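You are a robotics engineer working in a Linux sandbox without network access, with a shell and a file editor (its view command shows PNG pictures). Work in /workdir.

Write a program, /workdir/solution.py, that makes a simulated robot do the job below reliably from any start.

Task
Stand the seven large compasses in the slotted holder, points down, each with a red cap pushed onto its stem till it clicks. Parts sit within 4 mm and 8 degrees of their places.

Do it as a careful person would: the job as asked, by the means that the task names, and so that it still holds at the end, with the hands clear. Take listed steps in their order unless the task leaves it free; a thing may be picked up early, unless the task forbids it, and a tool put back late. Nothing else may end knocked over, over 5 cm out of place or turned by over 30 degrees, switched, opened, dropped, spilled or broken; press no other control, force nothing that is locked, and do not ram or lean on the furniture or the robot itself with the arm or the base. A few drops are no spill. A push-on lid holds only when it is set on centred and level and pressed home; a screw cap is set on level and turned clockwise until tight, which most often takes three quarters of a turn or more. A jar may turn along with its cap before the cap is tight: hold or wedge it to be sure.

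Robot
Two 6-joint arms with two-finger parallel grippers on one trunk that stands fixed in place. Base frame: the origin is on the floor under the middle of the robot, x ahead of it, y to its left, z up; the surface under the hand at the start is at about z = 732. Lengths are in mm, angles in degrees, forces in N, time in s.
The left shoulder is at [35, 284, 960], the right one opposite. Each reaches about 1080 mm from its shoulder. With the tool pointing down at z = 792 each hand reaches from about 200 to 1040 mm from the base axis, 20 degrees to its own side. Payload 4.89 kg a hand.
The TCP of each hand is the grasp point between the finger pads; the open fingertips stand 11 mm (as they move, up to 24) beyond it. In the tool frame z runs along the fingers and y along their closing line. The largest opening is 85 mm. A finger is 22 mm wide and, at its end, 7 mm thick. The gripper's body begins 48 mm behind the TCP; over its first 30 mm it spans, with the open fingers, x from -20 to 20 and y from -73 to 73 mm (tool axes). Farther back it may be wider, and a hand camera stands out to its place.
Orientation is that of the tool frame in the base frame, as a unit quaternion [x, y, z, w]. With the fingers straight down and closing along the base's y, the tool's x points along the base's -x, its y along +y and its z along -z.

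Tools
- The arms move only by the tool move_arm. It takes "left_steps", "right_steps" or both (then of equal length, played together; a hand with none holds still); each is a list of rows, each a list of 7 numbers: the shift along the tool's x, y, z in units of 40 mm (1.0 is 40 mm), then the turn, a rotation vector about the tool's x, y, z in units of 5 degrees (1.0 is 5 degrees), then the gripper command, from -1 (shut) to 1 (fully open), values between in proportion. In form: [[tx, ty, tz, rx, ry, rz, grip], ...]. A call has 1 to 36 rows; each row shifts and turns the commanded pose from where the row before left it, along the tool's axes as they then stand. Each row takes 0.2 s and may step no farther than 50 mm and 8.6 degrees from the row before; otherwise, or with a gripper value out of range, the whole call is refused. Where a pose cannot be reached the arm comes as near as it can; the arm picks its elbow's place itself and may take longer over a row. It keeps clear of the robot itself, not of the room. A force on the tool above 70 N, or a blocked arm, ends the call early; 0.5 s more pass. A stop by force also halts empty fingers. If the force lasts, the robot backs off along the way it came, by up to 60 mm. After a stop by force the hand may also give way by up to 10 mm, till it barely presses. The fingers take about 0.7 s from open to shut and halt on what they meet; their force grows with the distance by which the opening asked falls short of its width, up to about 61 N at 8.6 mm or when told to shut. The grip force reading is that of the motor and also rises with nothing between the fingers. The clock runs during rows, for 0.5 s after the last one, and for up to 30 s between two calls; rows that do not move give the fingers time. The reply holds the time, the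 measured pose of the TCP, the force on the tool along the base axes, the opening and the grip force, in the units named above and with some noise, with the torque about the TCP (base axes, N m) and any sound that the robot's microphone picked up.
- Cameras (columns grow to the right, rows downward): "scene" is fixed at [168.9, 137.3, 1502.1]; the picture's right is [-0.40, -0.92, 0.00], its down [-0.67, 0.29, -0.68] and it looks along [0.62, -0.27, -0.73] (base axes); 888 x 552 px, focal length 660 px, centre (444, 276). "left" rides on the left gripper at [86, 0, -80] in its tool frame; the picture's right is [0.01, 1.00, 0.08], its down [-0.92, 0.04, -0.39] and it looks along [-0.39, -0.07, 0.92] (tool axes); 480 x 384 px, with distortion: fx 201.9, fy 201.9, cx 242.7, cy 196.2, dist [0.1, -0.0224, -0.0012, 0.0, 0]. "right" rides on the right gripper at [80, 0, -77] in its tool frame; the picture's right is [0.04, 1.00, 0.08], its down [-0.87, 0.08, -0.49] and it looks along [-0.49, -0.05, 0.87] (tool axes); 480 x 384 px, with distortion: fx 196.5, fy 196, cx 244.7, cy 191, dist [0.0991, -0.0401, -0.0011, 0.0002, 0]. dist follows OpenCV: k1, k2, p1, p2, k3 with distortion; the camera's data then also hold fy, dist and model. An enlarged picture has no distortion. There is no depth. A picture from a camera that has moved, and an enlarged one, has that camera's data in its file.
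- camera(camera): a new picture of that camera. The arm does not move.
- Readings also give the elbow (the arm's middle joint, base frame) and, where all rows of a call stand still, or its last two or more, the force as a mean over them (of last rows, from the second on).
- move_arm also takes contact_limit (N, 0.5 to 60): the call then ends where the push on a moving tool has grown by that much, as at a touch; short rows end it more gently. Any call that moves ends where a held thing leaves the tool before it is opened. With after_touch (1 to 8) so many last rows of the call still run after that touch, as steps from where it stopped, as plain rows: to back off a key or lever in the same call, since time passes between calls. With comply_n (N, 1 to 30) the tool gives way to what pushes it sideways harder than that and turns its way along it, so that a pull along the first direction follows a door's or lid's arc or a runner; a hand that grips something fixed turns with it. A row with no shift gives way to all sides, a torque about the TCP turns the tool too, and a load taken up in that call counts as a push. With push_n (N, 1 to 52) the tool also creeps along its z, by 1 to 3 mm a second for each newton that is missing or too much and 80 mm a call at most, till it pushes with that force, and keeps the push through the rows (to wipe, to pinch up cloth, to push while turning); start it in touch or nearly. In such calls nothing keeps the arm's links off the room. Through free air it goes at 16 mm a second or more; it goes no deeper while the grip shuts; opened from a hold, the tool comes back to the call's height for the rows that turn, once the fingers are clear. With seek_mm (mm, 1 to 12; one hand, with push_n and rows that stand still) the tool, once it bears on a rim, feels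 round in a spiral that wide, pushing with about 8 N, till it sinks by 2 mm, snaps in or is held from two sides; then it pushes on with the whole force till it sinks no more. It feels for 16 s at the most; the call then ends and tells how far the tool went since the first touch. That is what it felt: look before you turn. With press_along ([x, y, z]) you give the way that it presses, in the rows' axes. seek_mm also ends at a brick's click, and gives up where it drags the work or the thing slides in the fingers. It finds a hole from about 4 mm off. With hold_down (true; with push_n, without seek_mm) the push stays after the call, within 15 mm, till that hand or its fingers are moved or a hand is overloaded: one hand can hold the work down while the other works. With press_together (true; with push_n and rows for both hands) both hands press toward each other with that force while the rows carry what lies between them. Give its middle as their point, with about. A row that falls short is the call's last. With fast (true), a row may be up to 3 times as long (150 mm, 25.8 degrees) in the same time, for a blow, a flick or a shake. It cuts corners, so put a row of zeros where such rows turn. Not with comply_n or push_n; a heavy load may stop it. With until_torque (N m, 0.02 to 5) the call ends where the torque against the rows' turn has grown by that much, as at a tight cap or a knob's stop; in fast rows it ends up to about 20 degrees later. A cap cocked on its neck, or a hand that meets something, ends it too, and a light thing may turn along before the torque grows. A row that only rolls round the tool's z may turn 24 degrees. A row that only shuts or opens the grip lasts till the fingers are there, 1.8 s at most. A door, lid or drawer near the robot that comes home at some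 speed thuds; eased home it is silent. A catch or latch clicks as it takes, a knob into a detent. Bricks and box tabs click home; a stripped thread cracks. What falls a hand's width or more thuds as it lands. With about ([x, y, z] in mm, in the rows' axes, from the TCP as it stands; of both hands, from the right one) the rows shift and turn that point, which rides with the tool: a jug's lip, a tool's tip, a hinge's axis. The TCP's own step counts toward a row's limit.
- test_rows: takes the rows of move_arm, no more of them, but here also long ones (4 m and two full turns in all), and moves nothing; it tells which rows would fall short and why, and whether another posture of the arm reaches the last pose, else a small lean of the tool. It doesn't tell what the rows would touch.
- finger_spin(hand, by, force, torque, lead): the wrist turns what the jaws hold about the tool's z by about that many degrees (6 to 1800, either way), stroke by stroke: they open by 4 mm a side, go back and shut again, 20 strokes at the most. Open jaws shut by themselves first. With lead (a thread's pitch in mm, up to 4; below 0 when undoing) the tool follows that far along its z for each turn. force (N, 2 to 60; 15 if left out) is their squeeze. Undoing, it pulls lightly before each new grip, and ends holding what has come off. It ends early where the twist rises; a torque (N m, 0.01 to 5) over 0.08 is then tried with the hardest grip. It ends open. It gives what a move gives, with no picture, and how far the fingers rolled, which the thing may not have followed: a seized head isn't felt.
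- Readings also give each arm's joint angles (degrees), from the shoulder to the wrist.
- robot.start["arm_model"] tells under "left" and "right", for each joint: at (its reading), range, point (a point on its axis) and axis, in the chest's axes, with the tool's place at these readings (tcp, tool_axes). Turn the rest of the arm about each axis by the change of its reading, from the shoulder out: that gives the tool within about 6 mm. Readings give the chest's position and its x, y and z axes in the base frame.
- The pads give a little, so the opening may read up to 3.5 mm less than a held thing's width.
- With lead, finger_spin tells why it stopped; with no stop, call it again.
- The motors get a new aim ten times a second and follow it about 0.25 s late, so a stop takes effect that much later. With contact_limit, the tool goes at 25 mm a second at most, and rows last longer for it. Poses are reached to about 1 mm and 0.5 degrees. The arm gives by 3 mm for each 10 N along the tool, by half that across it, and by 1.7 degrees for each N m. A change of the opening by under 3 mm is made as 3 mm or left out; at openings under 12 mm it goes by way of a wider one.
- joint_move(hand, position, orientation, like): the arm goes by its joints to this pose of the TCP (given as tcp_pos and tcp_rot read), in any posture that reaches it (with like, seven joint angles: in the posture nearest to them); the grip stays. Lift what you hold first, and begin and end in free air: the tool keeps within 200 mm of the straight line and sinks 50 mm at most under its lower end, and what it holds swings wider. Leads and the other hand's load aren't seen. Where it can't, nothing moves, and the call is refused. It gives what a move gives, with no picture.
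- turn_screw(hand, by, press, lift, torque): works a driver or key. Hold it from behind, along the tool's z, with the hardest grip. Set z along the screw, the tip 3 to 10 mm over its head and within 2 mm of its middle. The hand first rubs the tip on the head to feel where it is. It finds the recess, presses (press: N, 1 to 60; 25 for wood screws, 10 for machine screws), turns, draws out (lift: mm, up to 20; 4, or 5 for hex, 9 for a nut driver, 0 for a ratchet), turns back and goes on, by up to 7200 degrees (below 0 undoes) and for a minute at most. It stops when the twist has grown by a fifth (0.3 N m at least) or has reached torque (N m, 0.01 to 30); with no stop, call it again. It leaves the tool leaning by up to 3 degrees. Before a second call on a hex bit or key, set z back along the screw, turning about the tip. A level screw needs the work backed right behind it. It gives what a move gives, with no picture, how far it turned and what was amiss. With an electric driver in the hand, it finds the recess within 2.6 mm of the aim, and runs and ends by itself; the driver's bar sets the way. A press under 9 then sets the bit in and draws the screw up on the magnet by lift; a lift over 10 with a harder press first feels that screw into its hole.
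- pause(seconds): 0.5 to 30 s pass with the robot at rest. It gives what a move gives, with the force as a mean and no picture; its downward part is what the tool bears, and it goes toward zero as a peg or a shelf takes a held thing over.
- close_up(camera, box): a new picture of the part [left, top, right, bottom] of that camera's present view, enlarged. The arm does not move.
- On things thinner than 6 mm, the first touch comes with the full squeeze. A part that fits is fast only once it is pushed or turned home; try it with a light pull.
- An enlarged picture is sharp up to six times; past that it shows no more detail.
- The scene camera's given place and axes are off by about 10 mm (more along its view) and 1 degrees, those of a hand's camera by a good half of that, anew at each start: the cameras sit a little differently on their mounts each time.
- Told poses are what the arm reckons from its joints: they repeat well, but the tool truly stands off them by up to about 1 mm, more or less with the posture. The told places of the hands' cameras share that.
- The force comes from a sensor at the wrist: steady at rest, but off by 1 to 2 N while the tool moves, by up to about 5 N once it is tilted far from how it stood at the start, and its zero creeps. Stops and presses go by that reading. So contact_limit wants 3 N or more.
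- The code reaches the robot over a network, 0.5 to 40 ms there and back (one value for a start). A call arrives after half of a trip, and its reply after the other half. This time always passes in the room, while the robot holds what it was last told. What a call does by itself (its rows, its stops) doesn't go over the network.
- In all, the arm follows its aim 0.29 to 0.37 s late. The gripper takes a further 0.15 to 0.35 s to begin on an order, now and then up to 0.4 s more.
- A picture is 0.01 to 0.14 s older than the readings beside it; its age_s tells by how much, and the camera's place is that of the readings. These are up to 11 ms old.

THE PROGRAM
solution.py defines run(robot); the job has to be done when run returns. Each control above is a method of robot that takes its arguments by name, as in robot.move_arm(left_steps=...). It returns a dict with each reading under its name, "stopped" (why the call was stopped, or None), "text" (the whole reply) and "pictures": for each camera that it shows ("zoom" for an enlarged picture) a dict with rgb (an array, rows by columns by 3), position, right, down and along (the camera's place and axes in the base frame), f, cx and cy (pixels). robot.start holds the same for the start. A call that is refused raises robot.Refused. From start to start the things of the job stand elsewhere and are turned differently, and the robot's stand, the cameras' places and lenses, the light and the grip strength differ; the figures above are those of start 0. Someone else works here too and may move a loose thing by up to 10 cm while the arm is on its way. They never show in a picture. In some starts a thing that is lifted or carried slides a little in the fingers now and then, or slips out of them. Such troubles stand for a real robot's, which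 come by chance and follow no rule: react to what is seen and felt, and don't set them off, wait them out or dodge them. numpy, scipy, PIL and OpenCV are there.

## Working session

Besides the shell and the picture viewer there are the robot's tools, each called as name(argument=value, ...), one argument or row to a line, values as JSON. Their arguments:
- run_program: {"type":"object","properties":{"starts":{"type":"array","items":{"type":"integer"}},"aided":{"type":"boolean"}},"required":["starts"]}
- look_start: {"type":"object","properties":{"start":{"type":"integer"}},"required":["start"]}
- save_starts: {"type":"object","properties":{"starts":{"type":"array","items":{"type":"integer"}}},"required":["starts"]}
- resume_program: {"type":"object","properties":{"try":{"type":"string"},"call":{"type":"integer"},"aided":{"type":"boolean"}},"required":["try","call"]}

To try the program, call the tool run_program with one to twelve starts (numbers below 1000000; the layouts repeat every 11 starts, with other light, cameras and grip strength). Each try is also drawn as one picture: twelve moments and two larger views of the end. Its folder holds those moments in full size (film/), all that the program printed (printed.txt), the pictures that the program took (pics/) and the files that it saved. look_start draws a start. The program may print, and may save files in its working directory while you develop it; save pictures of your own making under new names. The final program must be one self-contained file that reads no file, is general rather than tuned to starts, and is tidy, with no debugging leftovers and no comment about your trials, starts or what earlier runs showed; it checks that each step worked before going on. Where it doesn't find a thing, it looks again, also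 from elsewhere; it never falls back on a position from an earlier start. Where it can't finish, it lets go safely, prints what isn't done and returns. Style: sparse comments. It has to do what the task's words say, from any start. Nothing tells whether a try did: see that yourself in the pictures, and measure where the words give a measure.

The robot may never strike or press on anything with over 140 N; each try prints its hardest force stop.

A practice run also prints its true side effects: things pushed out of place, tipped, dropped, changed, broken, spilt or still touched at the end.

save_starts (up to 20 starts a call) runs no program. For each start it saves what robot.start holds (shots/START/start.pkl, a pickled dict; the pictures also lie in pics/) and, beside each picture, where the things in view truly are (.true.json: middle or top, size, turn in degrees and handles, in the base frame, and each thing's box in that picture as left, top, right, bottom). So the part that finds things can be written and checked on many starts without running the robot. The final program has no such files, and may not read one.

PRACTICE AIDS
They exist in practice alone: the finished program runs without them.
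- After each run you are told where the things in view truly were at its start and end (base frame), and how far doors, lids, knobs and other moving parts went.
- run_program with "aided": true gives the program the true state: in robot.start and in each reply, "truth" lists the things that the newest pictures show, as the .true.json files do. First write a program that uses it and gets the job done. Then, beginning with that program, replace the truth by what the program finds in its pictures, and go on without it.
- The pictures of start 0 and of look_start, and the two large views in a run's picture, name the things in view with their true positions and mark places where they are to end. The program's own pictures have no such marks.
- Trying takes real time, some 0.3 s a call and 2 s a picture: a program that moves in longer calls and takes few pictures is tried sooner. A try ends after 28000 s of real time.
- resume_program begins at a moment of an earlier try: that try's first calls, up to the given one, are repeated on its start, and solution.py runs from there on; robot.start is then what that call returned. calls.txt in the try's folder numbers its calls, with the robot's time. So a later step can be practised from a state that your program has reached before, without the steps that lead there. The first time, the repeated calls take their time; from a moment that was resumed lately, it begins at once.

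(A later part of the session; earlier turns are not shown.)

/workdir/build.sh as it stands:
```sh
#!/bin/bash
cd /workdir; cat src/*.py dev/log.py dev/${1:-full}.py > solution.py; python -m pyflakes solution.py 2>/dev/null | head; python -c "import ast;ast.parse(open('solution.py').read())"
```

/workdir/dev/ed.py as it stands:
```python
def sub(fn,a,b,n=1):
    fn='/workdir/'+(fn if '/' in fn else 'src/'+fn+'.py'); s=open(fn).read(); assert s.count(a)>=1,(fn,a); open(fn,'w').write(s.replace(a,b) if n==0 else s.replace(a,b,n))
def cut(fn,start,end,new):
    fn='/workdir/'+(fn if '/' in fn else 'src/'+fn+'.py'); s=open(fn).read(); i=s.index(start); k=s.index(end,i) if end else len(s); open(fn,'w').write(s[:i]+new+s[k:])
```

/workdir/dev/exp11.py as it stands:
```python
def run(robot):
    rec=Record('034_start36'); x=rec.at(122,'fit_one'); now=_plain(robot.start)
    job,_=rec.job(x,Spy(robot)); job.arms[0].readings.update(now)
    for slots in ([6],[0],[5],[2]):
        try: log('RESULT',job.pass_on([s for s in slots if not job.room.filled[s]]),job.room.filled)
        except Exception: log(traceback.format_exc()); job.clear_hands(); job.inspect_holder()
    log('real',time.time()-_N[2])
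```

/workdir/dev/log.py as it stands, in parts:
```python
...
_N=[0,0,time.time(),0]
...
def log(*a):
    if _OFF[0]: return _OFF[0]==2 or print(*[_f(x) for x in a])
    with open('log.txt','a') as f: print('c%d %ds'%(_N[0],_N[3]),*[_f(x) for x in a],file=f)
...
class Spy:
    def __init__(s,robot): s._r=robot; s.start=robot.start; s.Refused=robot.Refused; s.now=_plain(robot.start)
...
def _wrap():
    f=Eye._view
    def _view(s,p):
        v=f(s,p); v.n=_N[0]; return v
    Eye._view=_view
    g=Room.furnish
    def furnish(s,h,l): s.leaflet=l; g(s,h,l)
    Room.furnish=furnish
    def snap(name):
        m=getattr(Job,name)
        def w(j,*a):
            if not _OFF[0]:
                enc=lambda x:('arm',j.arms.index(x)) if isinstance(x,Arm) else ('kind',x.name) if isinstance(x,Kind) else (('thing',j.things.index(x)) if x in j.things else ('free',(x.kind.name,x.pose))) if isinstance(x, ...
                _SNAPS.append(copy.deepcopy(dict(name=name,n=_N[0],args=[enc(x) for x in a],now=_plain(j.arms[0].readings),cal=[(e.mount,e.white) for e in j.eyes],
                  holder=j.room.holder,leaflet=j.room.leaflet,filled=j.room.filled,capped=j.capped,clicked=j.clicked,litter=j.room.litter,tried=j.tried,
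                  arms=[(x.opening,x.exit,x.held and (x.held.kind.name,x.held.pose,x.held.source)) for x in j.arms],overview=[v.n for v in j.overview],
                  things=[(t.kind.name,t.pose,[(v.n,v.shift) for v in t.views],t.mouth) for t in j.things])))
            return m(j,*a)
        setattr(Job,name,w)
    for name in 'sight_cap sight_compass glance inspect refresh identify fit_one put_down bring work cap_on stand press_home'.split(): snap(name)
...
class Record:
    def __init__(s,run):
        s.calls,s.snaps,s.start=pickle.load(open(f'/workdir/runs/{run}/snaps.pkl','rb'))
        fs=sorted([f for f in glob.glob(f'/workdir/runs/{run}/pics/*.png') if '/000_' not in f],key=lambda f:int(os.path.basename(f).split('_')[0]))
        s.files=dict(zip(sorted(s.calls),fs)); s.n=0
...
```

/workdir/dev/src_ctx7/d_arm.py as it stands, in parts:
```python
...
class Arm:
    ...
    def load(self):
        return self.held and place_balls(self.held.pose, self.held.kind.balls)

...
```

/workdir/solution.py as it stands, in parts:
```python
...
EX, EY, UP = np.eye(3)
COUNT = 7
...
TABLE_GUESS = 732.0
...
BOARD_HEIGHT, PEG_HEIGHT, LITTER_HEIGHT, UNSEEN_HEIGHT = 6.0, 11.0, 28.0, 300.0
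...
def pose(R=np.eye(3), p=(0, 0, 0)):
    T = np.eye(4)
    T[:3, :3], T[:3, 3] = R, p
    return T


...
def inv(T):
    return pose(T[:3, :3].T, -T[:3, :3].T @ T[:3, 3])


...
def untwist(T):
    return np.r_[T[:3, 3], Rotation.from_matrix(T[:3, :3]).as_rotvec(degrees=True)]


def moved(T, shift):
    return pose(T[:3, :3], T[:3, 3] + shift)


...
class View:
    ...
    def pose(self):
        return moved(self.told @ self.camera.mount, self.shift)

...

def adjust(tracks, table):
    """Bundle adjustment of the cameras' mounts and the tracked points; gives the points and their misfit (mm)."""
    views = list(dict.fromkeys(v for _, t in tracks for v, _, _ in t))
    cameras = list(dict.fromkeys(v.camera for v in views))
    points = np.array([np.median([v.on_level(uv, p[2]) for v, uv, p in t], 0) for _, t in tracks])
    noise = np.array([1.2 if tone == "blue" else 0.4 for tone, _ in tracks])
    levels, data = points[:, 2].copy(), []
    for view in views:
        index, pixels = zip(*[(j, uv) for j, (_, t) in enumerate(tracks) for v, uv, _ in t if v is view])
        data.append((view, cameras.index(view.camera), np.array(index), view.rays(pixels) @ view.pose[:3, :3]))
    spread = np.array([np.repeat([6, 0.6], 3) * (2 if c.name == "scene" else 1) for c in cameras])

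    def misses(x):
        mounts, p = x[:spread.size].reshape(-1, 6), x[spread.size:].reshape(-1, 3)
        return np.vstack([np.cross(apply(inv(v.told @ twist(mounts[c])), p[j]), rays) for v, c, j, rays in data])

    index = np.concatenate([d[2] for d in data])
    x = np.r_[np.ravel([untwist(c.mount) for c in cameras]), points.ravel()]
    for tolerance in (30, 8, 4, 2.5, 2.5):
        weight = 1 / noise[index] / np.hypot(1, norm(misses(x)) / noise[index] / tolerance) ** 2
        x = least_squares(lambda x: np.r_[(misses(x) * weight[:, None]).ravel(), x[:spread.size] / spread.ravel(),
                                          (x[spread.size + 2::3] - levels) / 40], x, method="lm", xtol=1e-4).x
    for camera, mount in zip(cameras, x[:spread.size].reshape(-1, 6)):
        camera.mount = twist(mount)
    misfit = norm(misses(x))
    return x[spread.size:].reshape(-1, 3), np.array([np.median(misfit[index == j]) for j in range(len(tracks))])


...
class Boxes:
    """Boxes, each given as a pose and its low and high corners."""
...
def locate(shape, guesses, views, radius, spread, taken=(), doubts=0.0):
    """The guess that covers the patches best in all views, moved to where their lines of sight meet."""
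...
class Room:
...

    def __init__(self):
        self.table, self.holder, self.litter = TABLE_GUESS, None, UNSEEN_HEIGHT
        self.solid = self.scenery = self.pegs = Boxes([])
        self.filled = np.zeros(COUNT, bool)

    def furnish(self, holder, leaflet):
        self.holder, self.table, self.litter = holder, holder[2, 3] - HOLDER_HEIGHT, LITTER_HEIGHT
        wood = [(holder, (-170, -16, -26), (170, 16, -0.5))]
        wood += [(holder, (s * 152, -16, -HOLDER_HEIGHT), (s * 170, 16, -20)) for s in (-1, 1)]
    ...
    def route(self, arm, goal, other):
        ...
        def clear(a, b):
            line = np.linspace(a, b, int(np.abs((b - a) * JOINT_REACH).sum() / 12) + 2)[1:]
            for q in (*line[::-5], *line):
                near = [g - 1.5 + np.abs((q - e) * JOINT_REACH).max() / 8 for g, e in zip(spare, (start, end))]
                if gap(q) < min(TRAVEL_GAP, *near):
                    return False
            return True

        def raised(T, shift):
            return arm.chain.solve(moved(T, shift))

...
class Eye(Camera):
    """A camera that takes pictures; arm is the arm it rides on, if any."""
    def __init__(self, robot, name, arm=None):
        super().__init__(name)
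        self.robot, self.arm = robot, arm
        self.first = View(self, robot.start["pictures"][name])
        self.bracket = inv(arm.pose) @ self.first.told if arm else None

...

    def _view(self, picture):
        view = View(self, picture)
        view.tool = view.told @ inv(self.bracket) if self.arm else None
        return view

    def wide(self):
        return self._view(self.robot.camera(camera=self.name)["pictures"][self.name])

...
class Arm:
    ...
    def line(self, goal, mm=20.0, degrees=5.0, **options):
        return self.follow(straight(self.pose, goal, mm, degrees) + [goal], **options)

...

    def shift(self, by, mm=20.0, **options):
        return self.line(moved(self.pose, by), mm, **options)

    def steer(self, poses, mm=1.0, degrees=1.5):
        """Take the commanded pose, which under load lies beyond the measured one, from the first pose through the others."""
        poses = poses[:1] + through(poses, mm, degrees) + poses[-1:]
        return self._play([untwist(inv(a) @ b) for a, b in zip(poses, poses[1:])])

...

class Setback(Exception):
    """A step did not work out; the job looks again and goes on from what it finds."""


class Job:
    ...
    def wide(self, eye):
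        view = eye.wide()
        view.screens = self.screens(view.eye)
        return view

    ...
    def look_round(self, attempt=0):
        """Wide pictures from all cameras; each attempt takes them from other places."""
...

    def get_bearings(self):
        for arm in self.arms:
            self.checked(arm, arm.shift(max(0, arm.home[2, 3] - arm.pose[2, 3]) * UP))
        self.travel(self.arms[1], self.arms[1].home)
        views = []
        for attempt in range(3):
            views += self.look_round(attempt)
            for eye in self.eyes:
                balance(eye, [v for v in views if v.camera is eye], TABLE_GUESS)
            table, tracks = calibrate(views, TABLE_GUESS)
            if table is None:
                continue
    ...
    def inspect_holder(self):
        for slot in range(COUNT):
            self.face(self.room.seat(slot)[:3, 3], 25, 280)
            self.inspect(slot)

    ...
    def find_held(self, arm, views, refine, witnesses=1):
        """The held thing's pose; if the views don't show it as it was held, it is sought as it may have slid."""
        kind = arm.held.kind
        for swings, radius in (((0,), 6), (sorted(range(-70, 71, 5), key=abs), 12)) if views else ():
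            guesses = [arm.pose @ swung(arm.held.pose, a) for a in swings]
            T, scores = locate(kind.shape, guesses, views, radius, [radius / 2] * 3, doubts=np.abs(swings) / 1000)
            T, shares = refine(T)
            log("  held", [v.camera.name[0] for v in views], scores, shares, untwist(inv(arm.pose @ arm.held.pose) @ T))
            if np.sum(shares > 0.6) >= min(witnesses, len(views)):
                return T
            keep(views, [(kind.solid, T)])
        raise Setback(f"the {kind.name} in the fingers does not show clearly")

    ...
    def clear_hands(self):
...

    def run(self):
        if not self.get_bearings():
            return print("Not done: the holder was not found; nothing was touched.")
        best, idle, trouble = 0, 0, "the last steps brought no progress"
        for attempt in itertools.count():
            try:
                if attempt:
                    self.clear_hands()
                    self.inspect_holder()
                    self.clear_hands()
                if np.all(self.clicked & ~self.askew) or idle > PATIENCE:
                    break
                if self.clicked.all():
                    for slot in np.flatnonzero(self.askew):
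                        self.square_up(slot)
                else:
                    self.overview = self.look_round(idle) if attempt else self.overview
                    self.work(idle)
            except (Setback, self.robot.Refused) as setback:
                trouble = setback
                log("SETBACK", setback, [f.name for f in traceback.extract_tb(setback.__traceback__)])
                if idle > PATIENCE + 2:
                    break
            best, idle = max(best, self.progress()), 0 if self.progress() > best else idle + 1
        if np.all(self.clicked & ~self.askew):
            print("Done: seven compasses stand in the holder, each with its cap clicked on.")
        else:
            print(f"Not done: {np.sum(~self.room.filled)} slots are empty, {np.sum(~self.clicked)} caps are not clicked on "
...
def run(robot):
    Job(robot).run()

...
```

resume_program(
  try="034_start36",
  call=122,
  aided=true,
)

```text
start 36: the program ran to its end; ended at 204 s after 32 calls; force stops 0; side effects: none; picture: runs/035_start36/film.png
truly, at the start (base frame, mm): large compass middle [1068.0, -266.0, 759.0], turned 162.0 degrees; large compass middle [1014.0, -238.0, 758.0], turned -5.0 degrees; large compass middle [974.0, -253.0, 759.0], turned 172.0 degrees; large compass middle [936.0, -248.0, 759.0], turned 164.0 degrees; large compass middle [887.0, -227.0, 759.0], turned -7.0 degrees; large compass middle [836.0, -214.0, 758.0], turned 172.0 degrees; large compass middle [793.0, -217.0, 759.0], turned 168.0 degrees; red cap middle [698.0, -248.0, 744.0], turned 145.0 degrees; red cap middle [541.0, -365.0, 744.0], turned 1.0 degrees; red cap middle [617.0, -300.0, 750.0], turned -177.0 degrees; red cap middle [699.0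, -144.0, 744.0], turned 105.0 degrees; red cap middle [866.0, -386.0, 744.0], turned 111.0 degrees; red cap middle [633.0, -125.0, 744.0], turned 43.0 degrees; red cap middle [560.0, -246.0, 750.0], turned 30.0 degrees; peg board middle [563.0, -273.0, 745.0], turned 172.0 degrees; pencil leg middle [794.0, -190.0, 758.0], turned to 0.0 degrees (shut 0.0, open 60.0)
truly, at the end (base frame, mm): large compass middle [1068.0, -266.0, 759.0], turned 162.0 degrees; large compass middle [1014.0, -238.0, 758.0], turned -5.0 degrees; large compass middle [974.0, -253.0, 759.0], turned 172.0 degrees; large compass middle [936.0, -248.0, 759.0], turned 164.0 degrees; large compass middle [887.0, -226.0, 759.0], turned -7.0 degrees; large compass middle [837.0, -214.0, 758.0], turned 172.0 degrees; large compass middle [790.0, -215.0, 759.0], turned 174.0 degrees; red cap middle [698.0, -248.0, 744.0], turned 145.0 degrees; red cap middle [541.0, -365.0, 744.0], turned 1.0 degrees; red cap middle [617.0, -300.0, 750.0], turned -177.0 degrees; red cap middle [699.0, -144.0, 744.0], turned 105.0 degrees; red cap middle [866.0, -386.0, 744.0], turned 111.0 degrees; red cap middle [633.0, -125.0, 744.0], turned 43.0 degrees; red cap middle [560.0, -246.0, 750.0], turned 30.0 degrees; pencil leg middle [788.0, -188.0, 758.0], turned to 0.0 degrees (shut 0.0, open 60.0); pencil leg middle [836.0, -187.0, 758.0], turned to 0.0 degrees (shut 0.0, open 60.0)
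truly, parts that move: pencil leg turns from 0 (shut) to 60 (open) degrees: 0 at the start, 0 to 0 on the way, 0 at the end; pencil leg turns from 0 (shut) to 60 (open) degrees: 0 at the start, 0 to 0 on the way, 0 at the end; pencil leg turns from 0 (shut) to 60 (open) degrees: 0 at the start, 0 to 0 on the way, 0 at the end; pencil leg turns from 0 (shut) to 60 (open) degrees: 0 at the start, 0 to 0 on the way, 0 at the end; pencil leg turns from 0 (shut) to 60 (open) degrees: 0 at the start, 0 to 0 on the way, 0 at the end; pencil leg turns from 0 (shut) to 60 (open) degrees: 0 at the start, 0 to 0 on the way, 0 at the end; pencil leg turns from 0 (shut) to 60 (open) degrees: 0 at the start, 0 to 0 on the way, 0 at the end
```

```bash
cd /workdir; d=$(ls -dt runs/* | head -1); echo $d; cut -c1-190 $d/log.txt | head -90
```

```text
runs/035_start36
c0 0s PASS 1 6 right [48 0 None] 1.23
c7 173s Traceback (most recent call last):
  File "solution.py", line 2266, in run
    try: log('RESULT',job.pass_on([s for s in slots if not job.room.filled[s]]),job.room.filled)
                      ~~~~~~~~~~~^^^^^^^^^^^^^^^^^^^^^^^^^^^^^^^^^^^^^^^^^^^^^^
  File "solution.py", line 2068, in pass_on
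    if not self.take(compass, step.grasp, COMPASSES.hover):
           ~~~~~~~~~^^^^^^^^^^^^^^^^^^^^^^^^^^^^^^^^^^^^^^
  File "solution.py", line 1681, in take
    self.refresh(thing)
    ~~~~~~~~~~~~^^^^^^^
  File "solution.py", line 2213, in w
    return m(j,*a)
  File "solution.py", line 1635, in refresh
    raise Setback(f"the {kind.name} is no longer where it was")
<run_path>.Setback: the compass is no longer where it was

c14 193s   inspect 0 [s r] [0.50 0.00] [nan 0.00] [0.00 0.00 0.00 0.00 0.00 0.00] true -7.54
c14 193s     cap [0.50 0.02] [nan 0.00] [0.00 0.00 11.00 0.00 0.00 0.00] False False False
c17 194s   inspect 1 [s r] [0.50 0.00] [nan 0.00] [0.00 0.00 0.00 0.00 0.00 0.00] true -7.54
c17 194s     cap [0.50 0.03] [nan 0.00] [-0.00 0.00 11.00 0.00 0.00 0.00] False False False
c20 195s   inspect 2 [s r] [0.50 0.00] [nan 0.00] [0.00 0.00 0.00 0.00 0.00 0.00] true -7.54
c20 195s     cap [0.50 0.02] [nan 0.00] [-0.00 0.00 11.00 0.00 0.00 0.00] False False False
c23 197s   inspect 3 [s r] [0.50 0.00] [nan 0.00] [0.00 0.00 0.00 0.00 0.00 0.00] true -7.54
c23 197s     cap [0.50 0.02] [nan 0.00] [-0.00 0.00 -7.00 0.00 0.00 0.00] False False False
c26 198s   inspect 4 [s r] [0.50 0.00] [nan 0.00] [0.00 0.00 0.00 0.00 0.00 0.00] true -7.54
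c26 198s     cap [0.50 0.03] [nan 0.05] [0.02 0.14 8.39 0.01 -0.03 -0.00] False False False
c29 200s   inspect 5 [s r] [0.50 0.00] [nan 0.00] [0.00 0.00 0.00 0.00 0.00 0.00] true -9.54
c29 200s     cap [0.50 0.00] [nan 0.00] [0.00 0.00 -7.00 0.00 0.00 0.00] False False False
c32 203s   inspect 6 [s r] [0.41 0.00] [0.00 0.00] [0.00 0.00 0.00 0.00 0.00 0.00] true -8.54
c32 203s     cap [0.49 0.04] [0.03 0.12] [1.80 0.41 11.48 -0.25 0.55 -0.00] False False False
c32 203s RESULT False [False False False False False False False]
c32 203s RESULT False [False False False False False False False]
c32 203s RESULT False [False False False False False False False]
c32 203s real 102
```

View /workdir/runs/035_start36/film.png

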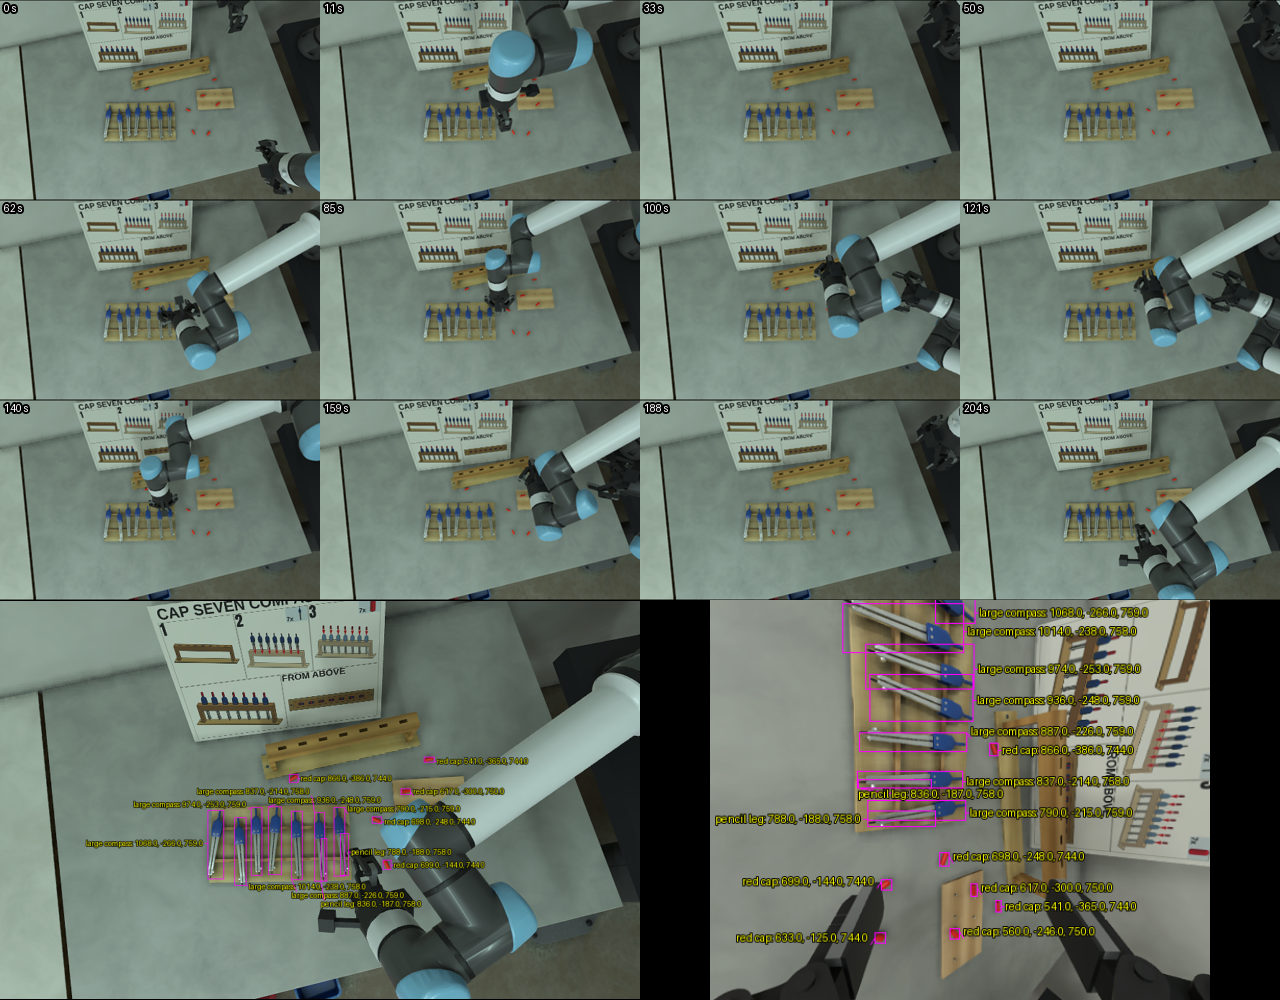

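```bash
cd /workdir; ls runs/035_start36 runs/034_start36 | head -40; sed -n 1,14p runs/034_start36/log.txt | cut -c1-200; grep -e PLAN -e 'inspect' runs/034_start4012/log.txt | head -5 | cut -c1-150; python - <<'E'
import pickle
T=pickle.load(open('/workdir/runs/034_start36/truth.pkl','rb'))
n=sorted(T)[0]
print([(t['name'][:7],t['centre']) for t in T[n]])
E
```

```text
runs/034_start36:
calls.txt
film
film.png
k0094.jpg
k0122.jpg
k0150.jpg
k0178.jpg
k0223.jpg
k0251.jpg
k0295.jpg
k0314.jpg
k0336.jpg
k0350.jpg
k0369.jpg
k0385.jpg
k0402.jpg
k0417.jpg
k0421.jpg
k0437.jpg
k0452.jpg
k0468.jpg
k0482.jpg
k0486.jpg
k0504.jpg
k0536.jpg
k0553.jpg
k0572.jpg
k0579.jpg
k0582.jpg
k0585.jpg
k0588.jpg
k0591.jpg
k0594.jpg
k0597.jpg
log.txt
pics
printed.txt
snaps.pkl
solution.py
c24 41s cal 739 14 0.20 [[-4.65 3.25 7.62 -0.14 0.29 -0.24] [-3.23 -4.64 1.69 -0.54 0.07 -0.56] [4.37 -0.42 -2.61 -0.60 -0.36 0.21]]
c24 41s leaflet 8.84 [[-142 -200 0] [342 0 335]] [0.00 -72.00 0.00 29.98 -1.44 -5.37]
c30 57s holder fit [1.00 0.99 1.00 1.00] [[-0.71 -0.58 -0.48] [-0.99 -0.64 -0.49] [0.96 0.55 0.14] [0.74 0.68 0.84]]
c30 57s holder [740 -329 845] [1.00 0.03 -0.00] 106
c32 57s   settle compass [1004 -235 756] [-0.03 -1.00 -0.00] [0.93 1.00]
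c34 57s   settle compass [1038 -240 756] [-0.31 -0.95 0.00] [0.94 0.99]
c36 57s   settle compass [913 -222 758] [-0.28 -0.96 -0.02] [0.93 0.94]
c38 57s   settle compass [960 -230 757] [-0.14 -0.99 0.00] [0.91 0.95]
c41 57s   settle compass [876 -210 758] [-0.05 -1.00 0.00] [0.93 0.73 0.97]
c41 57s   settle compass [876 -210 758] [-0.05 -1.00 0.00] [0.91 0.73 0.98]
c44 57s   settle compass [840 -205 758] [-0.01 -1.00 -0.00] [0.89 0.99 0.98]
c47 57s   settle compass [779 -193 758] [-0.21 -0.98 -0.00] [0.90 0.99 1.00]
c47 57s stock compass [[1005 -195 756] [1050 -202 756] [925 -184 758] [965 -190 756] [878 -171 758] [840 -165 758] [787 -154 758]]
c51 67s   settle cap [608 -272 742] [-0.93 0.35 -0.00] [0.98 0.95 0.91]
c66 82s PLAN [761 136 741] left [20 0 None] 2.43 2.43 slot 5
c92 132s   inspect 5 [s r l] [0.77 0.61 0.89] [0.61 0.55 0.93] [-0.65 0.66 0.58 -1.29 0.18 -0.05] true -0.19
c92 132s PLAN [762 -13.15 741] right [20 -9 None] 2.55 2.56 slot 0
c114 186s   inspect 0 [r l] [0.92 0.71] [0.85 0.63] [0.16 0.96 1.11 -0.39 -0.73 0.87] true -1.19
c114 186s PLAN [781 172 740] left [20 9 None] 2.56 2.57 slot 1
[('large c', [1061.0, -166.0, 759.0]), ('large c', [1006.0, -157.0, 759.0]), ('large c', [970.0, -153.0, 759.0]), ('large c', [934.0, -148.0, 759.0]), ('large c', [879.0, -133.0, 759.0]), ('large c', [840.0, -128.0, 759.0]), ('large c', [795.0, -117.0, 759.0]), ('red cap', [715.0, -173.0, 744.0]), ('red cap', [608.0, -272.0, 744.0]), ('red cap', [638.0, -209.0, 750.0]), ('red cap', [669.0, -34.0, 744.0]), ('red cap', [809.0, -300.0, 750.0]), ('red cap', [537.0, -46.0, 744.0]), ('red cap', [596.0, -143.0, 750.0]), ('pencil ', [796.0, -90.0, 759.0]), ('peg boa', [592.0, -170.0, 745.0])]
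```

```bash
cd /workdir; ls dev/src_ctx7 | head -3; sed -i "s/034_start36/034_start4012/; s/rec.at(122/rec.at(114/; s/(\[6\],\[0\],\[5\],\[2\])/([6],[3],[1],[2])/" dev/exp11.py; cat dev/exp11.py; ./build.sh exp11
```

```text
a_base.py
b_view.py
c1_fit.py
def run(robot):
    rec=Record('034_start4012'); x=rec.at(114,'fit_one'); now=_plain(robot.start)
    job,_=rec.job(x,Spy(robot)); job.arms[0].readings.update(now)
    for slots in ([6],[3],[1],[2]):
        try: log('RESULT',job.pass_on([s for s in slots if not job.room.filled[s]]),job.room.filled)
        except Exception: log(traceback.format_exc()); job.clear_hands(); job.inspect_holder()
    log('real',time.time()-_N[2])
```

resume_program(
  try="034_start4012",
  call=114,
  aided=true,
)

```text
start 4012: the program ran to its end; ended at 365 s after 113 calls; force stops 0; side effects: none; picture: runs/036_start4012/film.png
truly, at the start (base frame, mm): large compass middle [773.0, 225.0, 742.0], turned -96.0 degrees; large compass middle [743.0, 173.0, 742.0], turned 89.0 degrees; large compass middle [724.0, 141.0, 742.0], turned -97.0 degrees; large compass middle [737.0, 102.0, 742.0], turned -102.0 degrees; large compass middle [748.0, 47.0, 742.0], turned 87.0 degrees; large compass middle [726.0, -4.0, 742.0], turned -106.0 degrees; large compass middle [734.0, -52.0, 742.0], turned -99.0 degrees; red cap middle [903.0, -244.0, 726.0], turned -117.0 degrees; red cap middle [813.0, -245.0, 731.0], turned -143.0 degrees; red cap middle [869.0, -127.0, 726.0], turned -73.0 degrees; red cap middle [654.0, -293.0, 726.0], turned -102.0 degrees; red cap middle [701.0, -346.0, 726.0], turned 45.0 degrees; red cap middle [718.0, -87.0, 726.0], turned 172.0 degrees; red cap middle [795.0, -132.0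, 731.0], turned 172.0 degrees; pencil leg middle [696.0, 140.0, 742.0], turned to -0.0 degrees (shut 0.0, open 60.0); pencil leg middle [717.0, 178.0, 742.0], turned to 0.0 degrees (shut 0.0, open 60.0)
truly, at the end (base frame, mm): large compass middle [773.0, 225.0, 742.0], turned -96.0 degrees; large compass middle [743.0, 173.0, 742.0], turned 89.0 degrees; large compass middle [953.0, -81.0, 812.0], turned -96.0 degrees; large compass middle [737.0, 102.0, 742.0], turned -102.0 degrees; large compass middle [748.0, 47.0, 742.0], turned 87.0 degrees; large compass middle [960.0, 99.0, 812.0], turned -90.0 degrees; large compass middle [734.0, -52.0, 742.0], turned -99.0 degrees; red cap middle [903.0, -244.0, 726.0], turned -117.0 degrees; red cap middle [813.0, -245.0, 731.0], turned -143.0 degrees; red cap middle [869.0, -127.0, 726.0], turned -73.0 degrees; red cap middle [654.0, -293.0, 726.0], turned -102.0 degrees; red cap middle [701.0, -346.0, 726.0], turned 45.0 degrees; red cap middle [718.0, -87.0, 726.0], turned 172.0 degrees; red cap middle [795.0, -132.0, 731.0], turned 172.0 degrees; pencil leg middle [952.0, -85.0, 785.0], turned to 0.0 degrees (shut 0.0, open 60.0); pencil leg middle [960.0, 95.0, 785.0], turned to 0.0 degrees (shut 0.0, open 60.0)
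truly, parts that move: pencil leg turns from 0 (shut) to 60 (open) degrees: -0 at the start, -0 to -0 on the way, -0 at the end; pencil leg turns from 0 (shut) to 60 (open) degrees: 0 at the start, 0 to 0 on the way, 0 at the end; pencil leg turns from 0 (shut) to 60 (open) degrees: 0 at the start, 0 to 0 on the way, 0 at the end; pencil leg turns from 0 (shut) to 60 (open) degrees: 0 at the start, 0 to 0 on the way, 0 at the end; pencil leg turns from 0 (shut) to 60 (open) degrees: 0 at the start, 0 to 0 on the way, -0 at the end; pencil leg turns from 0 (shut) to 60 (open) degrees: 0 at the start, 0 to 0 on the way, 0 at the end; pencil leg turns from 0 (shut) to 60 (open) degrees: -0 at the start, -0 to -0 on the way, -0 at the end; pencil leg turns from 0 (shut) to 60 (open) degrees: 0 at the start, 0 to 0 on the way, 0 at the end
```

```bash
cd /workdir; d=$(ls -dt runs/* | head -1); echo $d; cut -c1-170 $d/log.txt | head -70
```

```text
runs/036_start4012
c0 0s PASS 0 6 right [38 -9 None] 0.85
c7 191s   settle compass [949 -168 889] [0.00 0.01 1.00] [0.74 0.91 0.81]
c7 191s   settle compass [949 -168 889] [-0.00 0.00 1.00] [0.78 0.92 0.79]
c9 196s take compass right [38 -9 None] 15 depth 8.00 7.84 False [1.30 0.80 0.40] [0.05 0.34 0.33]
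c10 198s   width 4.70 [-0.50 -2.10 2.70]
c12 203s   held [r] [0.87] [1.00] [1.22 -0.91 0.21 0.58 -0.95 -10.65]
c15 219s bring 4.66 4.66 151 66 [-51.68 207 123] [0.79 0.10 -0.61]
c18 219s   held [s l r] [0.66 0.76 0.87] [0.45 0.70 0.97] [1.60 0.51 0.22 -0.72 -0.82 -10.57]
c18 219s   off [3.38 -2.52] [1.50 -0.06 -0.01 -0.90 -0.83 -10.57]
c22 221s   held [s l r] [0.64 0.70 0.87] [0.86 0.80 1.00] [-1.23 -0.42 -0.02 -0.21 0.05 -0.96]
c22 221s   off [-1.50 -0.69] [-1.04 -0.14 0.03 -0.22 0.18 -1.15]
c25 234s   down 1.19 [1.10 0.20 4.70]
c29 237s   inspect 6 [r l] [0.91 0.70] [0.91 0.41] [-1.46 2.37 1.97 -3.38 -0.87 2.34] true 1.81
c29 237s     cap [0.08 0.06] [0.00 0.00] [0.00 0.00 11.00 0.00 0.00 0.00] True False False
c29 237s RESULT True [False False False False False True True]
c29 237s PASS 5 3 right [38 0 None] 0.00
c36 243s   settle compass [957 56.89 889] [-0.01 0.00 1.00] [0.80 0.91 0.77]
c36 243s   settle compass [957 56.90 889] [-0.01 0.00 1.00] [0.78 0.92 0.78]
c38 248s take compass right [38 0 None] 15 depth 8.00 8.16 False [0.40 0.40 0.70] [0.14 0.50 0.45]
c39 250s   width 4.70 [0.10 -0.40 3.80]
c41 255s   held [r] [0.86] [0.92] [1.22 -0.37 0.70 0.09 0.00 -0.68]
c43 259s bring 12.89 12.89 144 49 [9.21 291 167] [0.79 -0.03 -0.61]
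c46 259s   held [s l r] [0.75 0.61 0.86] [0.90 0.88 0.98] [1.81 -2.32 -0.95 1.62 0.50 -1.02]
c46 259s   off [-0.44 2.55] [1.26 -2.35 -1.30 1.93 0.69 -1.28]
c50 261s   held [s l r] [0.73 0.61 0.87] [0.86 0.88 0.98] [-0.03 -0.08 0.57 0.19 0.10 -0.05]
c50 261s   off [0.74 0.95] [0.45 0.08 0.68 0.35 -0.11 -0.25]
c53 274s   down 0.29 [1.20 0.30 1.30]
c58 277s   inspect 3 [s r l] [0.76 0.94 0.67] [0.69 0.92 0.77] [-0.18 2.60 0.79 -1.56 -0.03 -0.52] true -0.19
c58 277s     cap [0.48 0.00 0.00] [0.00 0.06 0.00] [0.71 0.03 -6.97 -0.01 0.28 0.00] True False False
c58 277s RESULT True [False False False True False False True]
c58 277s PASS 3 1 right [38 0 None] 0.00
c65 282s   settle compass [953 -33.69 889] [-0.01 0.00 1.00] [0.81 0.94 0.90]
c65 282s   settle compass [953 -33.69 889] [-0.01 0.00 1.00] [0.81 0.94 0.90]
c67 288s take compass right [38 0 None] 15 depth 8.00 7.48 False [0.60 -0.50 0.10] [0.12 0.42 0.38]
c68 289s   width 4.70 [0.90 -0.40 2.00]
c70 295s   held [r] [0.86] [0.90] [1.23 0.37 0.61 -0.48 0.00 -1.33]
c72 299s bring 12.76 12.76 132 50 [7.02 235 61.95] [0.79 -0.02 -0.61]
c75 299s   held [s l r] [0.61 0.56 0.85] [0.90 0.97 0.98] [1.67 -2.12 -0.89 0.58 0.19 -0.02]
c75 299s   off [1.33 -0.86] [1.50 -2.08 -0.93 0.48 0.07 0.10]
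c79 301s   held [s l r] [0.61 0.55 0.86] [0.92 0.92 0.98] [-0.20 0.45 -0.11 -0.06 -0.01 -0.04]
c79 301s   off [0.61 -0.67] [0.33 0.20 0.01 -0.34 -0.11 0.01]
c82 314s   down -0.20 [0.60 -0.40 3.40]
c87 317s   inspect 1 [s r l] [0.73 0.93 0.63] [0.75 0.90 0.64] [-0.51 1.62 0.49 -1.96 0.06 -0.19] true -1.19
c87 317s     cap [0.48 0.00 0.00] [0.00 0.00 0.00] [0.00 0.00 -7.00 0.00 0.00 0.00] True False False
c87 317s RESULT True [False True False False False False True]
c87 317s PASS 1 2 right [38 0 None] 0.00
c94 322s   settle compass [951 -124 889] [-0.01 0.00 1.00] [0.85 0.93 0.70]
c94 322s   settle compass [951 -124 889] [-0.01 0.00 1.00] [0.84 0.93 0.70]
c96 328s take compass right [38 0 None] 15 depth 8.00 7.81 False [1.00 0.40 0.00] [0.08 0.27 0.24]
c97 329s   width 4.70 [1.80 0.10 3.10]
c99 335s   held [r] [0.85] [0.94] [1.23 -0.60 0.27 0.41 0.20 -1.08]
c102 348s bring 11.71 11.71 138 50 [7.06 211 123] [0.79 -0.03 -0.61]
c105 348s   held [s l r] [0.72 0.59 0.86] [0.91 0.88 0.97] [1.52 -2.04 -0.59 1.23 0.44 -0.06]
c105 348s   off [-0.04 0.47] [1.25 -1.76 -0.46 0.88 0.51 -0.04]
c108 361s   down 0.24 [1.70 0.50 1.20]
c113 365s   inspect 2 [s r l] [0.74 0.93 0.70] [0.68 0.92 0.71] [-0.97 1.66 1.13 -2.09 -0.31 -1.55] true -4.19
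c113 365s     cap [0.49 0.01 0.00] [0.00 0.06 0.00] [0.53 0.02 -6.99 -0.00 0.08 0.00] True False False
c113 365s RESULT True [False False True False False False True]
c113 365s real 242
```

```bash
cd /workdir; grep -n "view\.tool\|v\.tool\|\.shift(" src/*.py dev/log.py | head; python - <<'E'
exec(open('/workdir/dev/ed.py').read())
sub('c2_room','''    def __init__(self):
        self.table, self.holder, self.litter = TABLE_GUESS, None, UNSEEN_HEIGHT
        self.solid = self.scenery = self.pegs = Boxes([])
        self.filled = np.zeros(COUNT, bool)
''','''    def __init__(self):
        self.filled = np.zeros(COUNT, bool)
        self.forget()

    def forget(self):
        self.table, self.holder, self.litter = TABLE_GUESS, None, UNSEEN_HEIGHT
        self.solid = self.scenery = self.pegs = Boxes([])
''')
sub('f_job','''    def get_bearings(self):
        for arm in self.arms:
''','''    def get_bearings(self):
        """Set the cameras right and find the table, the holder and the leaflet, from more pictures each time it fails."""
        for arm in self.arms:
''')
sub('f_job','''                return True
            self.room.__init__()
        return False
''','''                return
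            self.clear_hands()
            self.room.forget()
        raise Setback("the holder was not found")
''')
cut('f_job','''    def run(self):
        if not self.get_bearings()''','''                if np.all(self.clicked & ~self.askew) or idle''','''    def run(self):
        best, idle, trouble = 0, 0, "the last steps brought no progress"
        while True:
            try:
                first = not self.overview
                if first:
                    self.get_bearings()
                else:
                    self.clear_hands()
                    self.inspect_holder()
                    self.clear_hands()
''')
sub('f_job','self.overview = self.look_round(idle) if attempt else self.overview','self.overview = self.overview if first else self.look_round(idle)')
sub('f_job','''            except (Setback, self.robot.Refused) as setback:
''','''            except (Setback, self.robot.Refused, *UNREADABLE) as setback:
''')
sub('f_job','''class Setback(Exception):''','''UNREADABLE = ValueError, IndexError, cv2.error  # what a picture that shows nothing usable can raise


class Setback(Exception):''')
E
cat > final.sh <<'E'
#!/bin/bash
cd /workdir; cat src/*.py | grep -v -E '^\s*(log|keep)\(' > solution.py; python -m pyflakes solution.py; python -c "import ast;ast.parse(open('solution.py').read())"; grep -n -E "\b(log|keep)\(|true_yaw|traceback|truth|open\(" solution.py | grep -v np.log; wc solution.py
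E
chmod +x final.sh; ./final.sh; python - <<'E'
import ast,re,collections
s=open('/workdir/solution.py').read(); t=ast.parse(s)
words=collections.Counter(re.findall(r'[A-Za-z_]\w*',re.sub(r'""".*?"""|#.*?\n','',s,flags=re.S)))
for n in ast.walk(t):
    if isinstance(n,(ast.FunctionDef,ast.ClassDef)) and words[n.name]<2: print('unused def',n.name)
    if isinstance(n,ast.Name) and isinstance(n.ctx,ast.Store) and n.id.isupper() and words[n.id]<2: print('unused const',n.id)
loads={n.attr for n in ast.walk(t) if isinstance(n,ast.Attribute) and isinstance(n.ctx,ast.Load)}
for n in ast.walk(t):
    if isinstance(n,ast.Attribute) and isinstance(n.ctx,ast.Store) and n.attr not in loads: print('unused attr',n.attr)
    if isinstance(n,ast.FunctionDef):
        L={x.id for x in ast.walk(n) if isinstance(x,ast.Name) and isinstance(x.ctx,ast.Load)}
        S={x.id for x in ast.walk(n) if isinstance(x,ast.Name) and isinstance(x.ctx,ast.Store)}|{a.arg for a in n.args.args}
        if S-L-{'_','self'}: print('unused local',n.name,S-L-{'_','self'})
print(sorted(((len(l),i+1) for i,l in enumerate(s.split('\n'))),reverse=True)[:12])
E
```

```text
src/d_arm.py:23:        view.tool = view.told @ inv(self.bracket) if self.arm else None
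src/f_job.py:120:            self.checked(arm, arm.shift(max(0, arm.home[2, 3] - arm.pose[2, 3]) * UP))
  2138  13586 105540 solution.py
unused local adjust {'table'}
unused local find_held {'scores'}
[(142, 1857), (140, 1773), (139, 1893), (134, 1791), (133, 1697), (132, 427), (131, 1923), (131, 292), (130, 1334), (128, 1436), (127, 1763), (127, 1433)]
python3.13: No module named pyflakes
```

```bash
cd /workdir; python - <<'E'
exec(open('/workdir/dev/ed.py').read())
sub('b_view','def adjust(tracks, table):','def adjust(tracks):')
sub('b_view','adjust(tracks, table)','adjust(tracks)')
sub('f_job','T, scores = locate(kind.shape, guesses, views, radius, [radius / 2]','T, _ = locate(kind.shape, guesses, views, radius, [radius / 2]')
sub('f_job','for v in views], scores, shares, untwist(inv(arm.pose @ arm.held.pose)','for v in views], shares, untwist(inv(arm.pose @ arm.held.pose)')
cut('d_arm','    def _view(self, picture):','    def wide(self):','')
sub('d_arm','self._view(','View(self, ',0)
sub('dev/log.py','''    f=Eye._view
    def _view(s,p):
        v=f(s,p); v.n=_N[0]; return v
    Eye._view=_view
''','''    f=View.__init__
    def init(s,c,p): f(s,c,p); s.n=_N[0]
    View.__init__=init; Eye._view=lambda s,p:View(s,p)
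''')
cut('d_arm','    def shift(self, by','    def steer(','')
sub('f_job','arm.shift(max(0, arm.home[2, 3] - arm.pose[2, 3]) * UP))','arm.line(moved(arm.pose, max(0, arm.home[2, 3] - arm.pose[2, 3]) * UP)))')
E
sed -i 's/ python -m pyflakes solution.py;//' final.sh; ./final.sh; awk 'length>124 && !/^ *(log|keep)\(/ {print FILENAME":"FNR": "$0}' src/*.py | sed 's/^src.//'
```

```text
  2130  13559 105271 solution.py
b_view.py:101:         return len(pixels) * norm(np.cross(ray[1] - ray[0], ray[2] - ray[0])) * norm(self.on_level(middle, z) - self.eye) ** 2
b_view.py:107:         return np.reshape([p.mean(0) for p in whole if self.rays(p.mean(0))[2] < -0.4 and least < self.area(p, z) < most], (-1, 2))
b_view.py:242:             e = evidence(line[:, None, None] + np.outer([0, -10, 10], across)[:, None] + np.outer([-6, 0, 6], unit(along))).mean(-1)
c1_fit.py:163:     Gives for each guess how well it covers them (1 at best, 0.5 if it is hidden) and the pixel at which its middle then lies.
c1_fit.py:178:     shown[near] = ~view.hidden(view.eye + view.rays(cells[near] / shrink - 0.5) * norm(apply(guesses[0], middle) - view.eye))
c1_fit.py:246:     """By how many degrees a compass is turned about its stem from the pose T: its rivets then lie off its outline's middle."""
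d_arm.py:129:         """Take the commanded pose, which under load lies beyond the measured one, from the first pose through the others."""
e_plan.py:144:             across, _, along = apply(inv(thing.pose), np.dstack([x, y, np.full(x.shape, thing.middle[2])])).transpose(2, 0, 1)
e_plan.py:264:                 thing.pose = lying(kind, flat(thing.middle) + (spot[2] + 5.5) * UP, np.degrees(np.arctan2(*thing.pose[1::-1, 2])))
f_job.py:38:         return all(q is not None and ball_gap(arm.balls(q), self.other(arm).balls()) > 42 for q in map(arm.chain.solve, poses))
f_job.py:41:         """Go to the goal if there is a clear way and the other arm is clear of the poses that follow; tells if it got there."""
f_job.py:310:         reply = arm.follow(straight(above, near, 2, 2) + straight(near, moved(tool, feel * grasp.inward), 0.7, 2), contact_limit=3.5)
f_job.py:380:         arm.follow(straight(arm.pose, moved(tool, 5 * UP), 3, 2) + straight(moved(tool, 5 * UP), moved(tool, -2 * UP), 0.7, 2),
f_job.py:391:         for a, e, distance in itertools.product((*range(0, 60, 8), *range(60, 121, 15), *range(124, 181, 8)), (0, 12, 28), (240, 330, 440)):
f_job.py:409:         posts = [post for post in self.posts(watcher, sights) if kind is COMPASSES or not others(post[1], 2 * sights - post[1]).any()]
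f_job.py:477:                 way = straight(at(entry + 3), at(entry - 25), 1.2, 2), straight(at(entry - 25), at(5), 4, 2) + straight(at(5), at(-2), 0.8, 2)
f_job.py:514:             places.sort(key=lambda p: norm(p - eye) + norm(p - cap.middle) - 2500 * min(0.75, abs(unit(p - cap.middle) @ cap.pose[:3, 2])))
f_job.py:546:         """Hang the tilted cap's rim over the stem, draw the stem to the end of its play and right the cap; tells if it went on."""
f_job.py:587:             reply = self.checked(arm, arm.nudge(-np.clip((PRESS_FORCE + 5 - force) / 7, 1, 3 if on or force < 7 else 2) * UP))
f_job.py:631:         """Turn a compass square with its slot by pinching the flat faces of its head from above, if a hand reaches there."""
```

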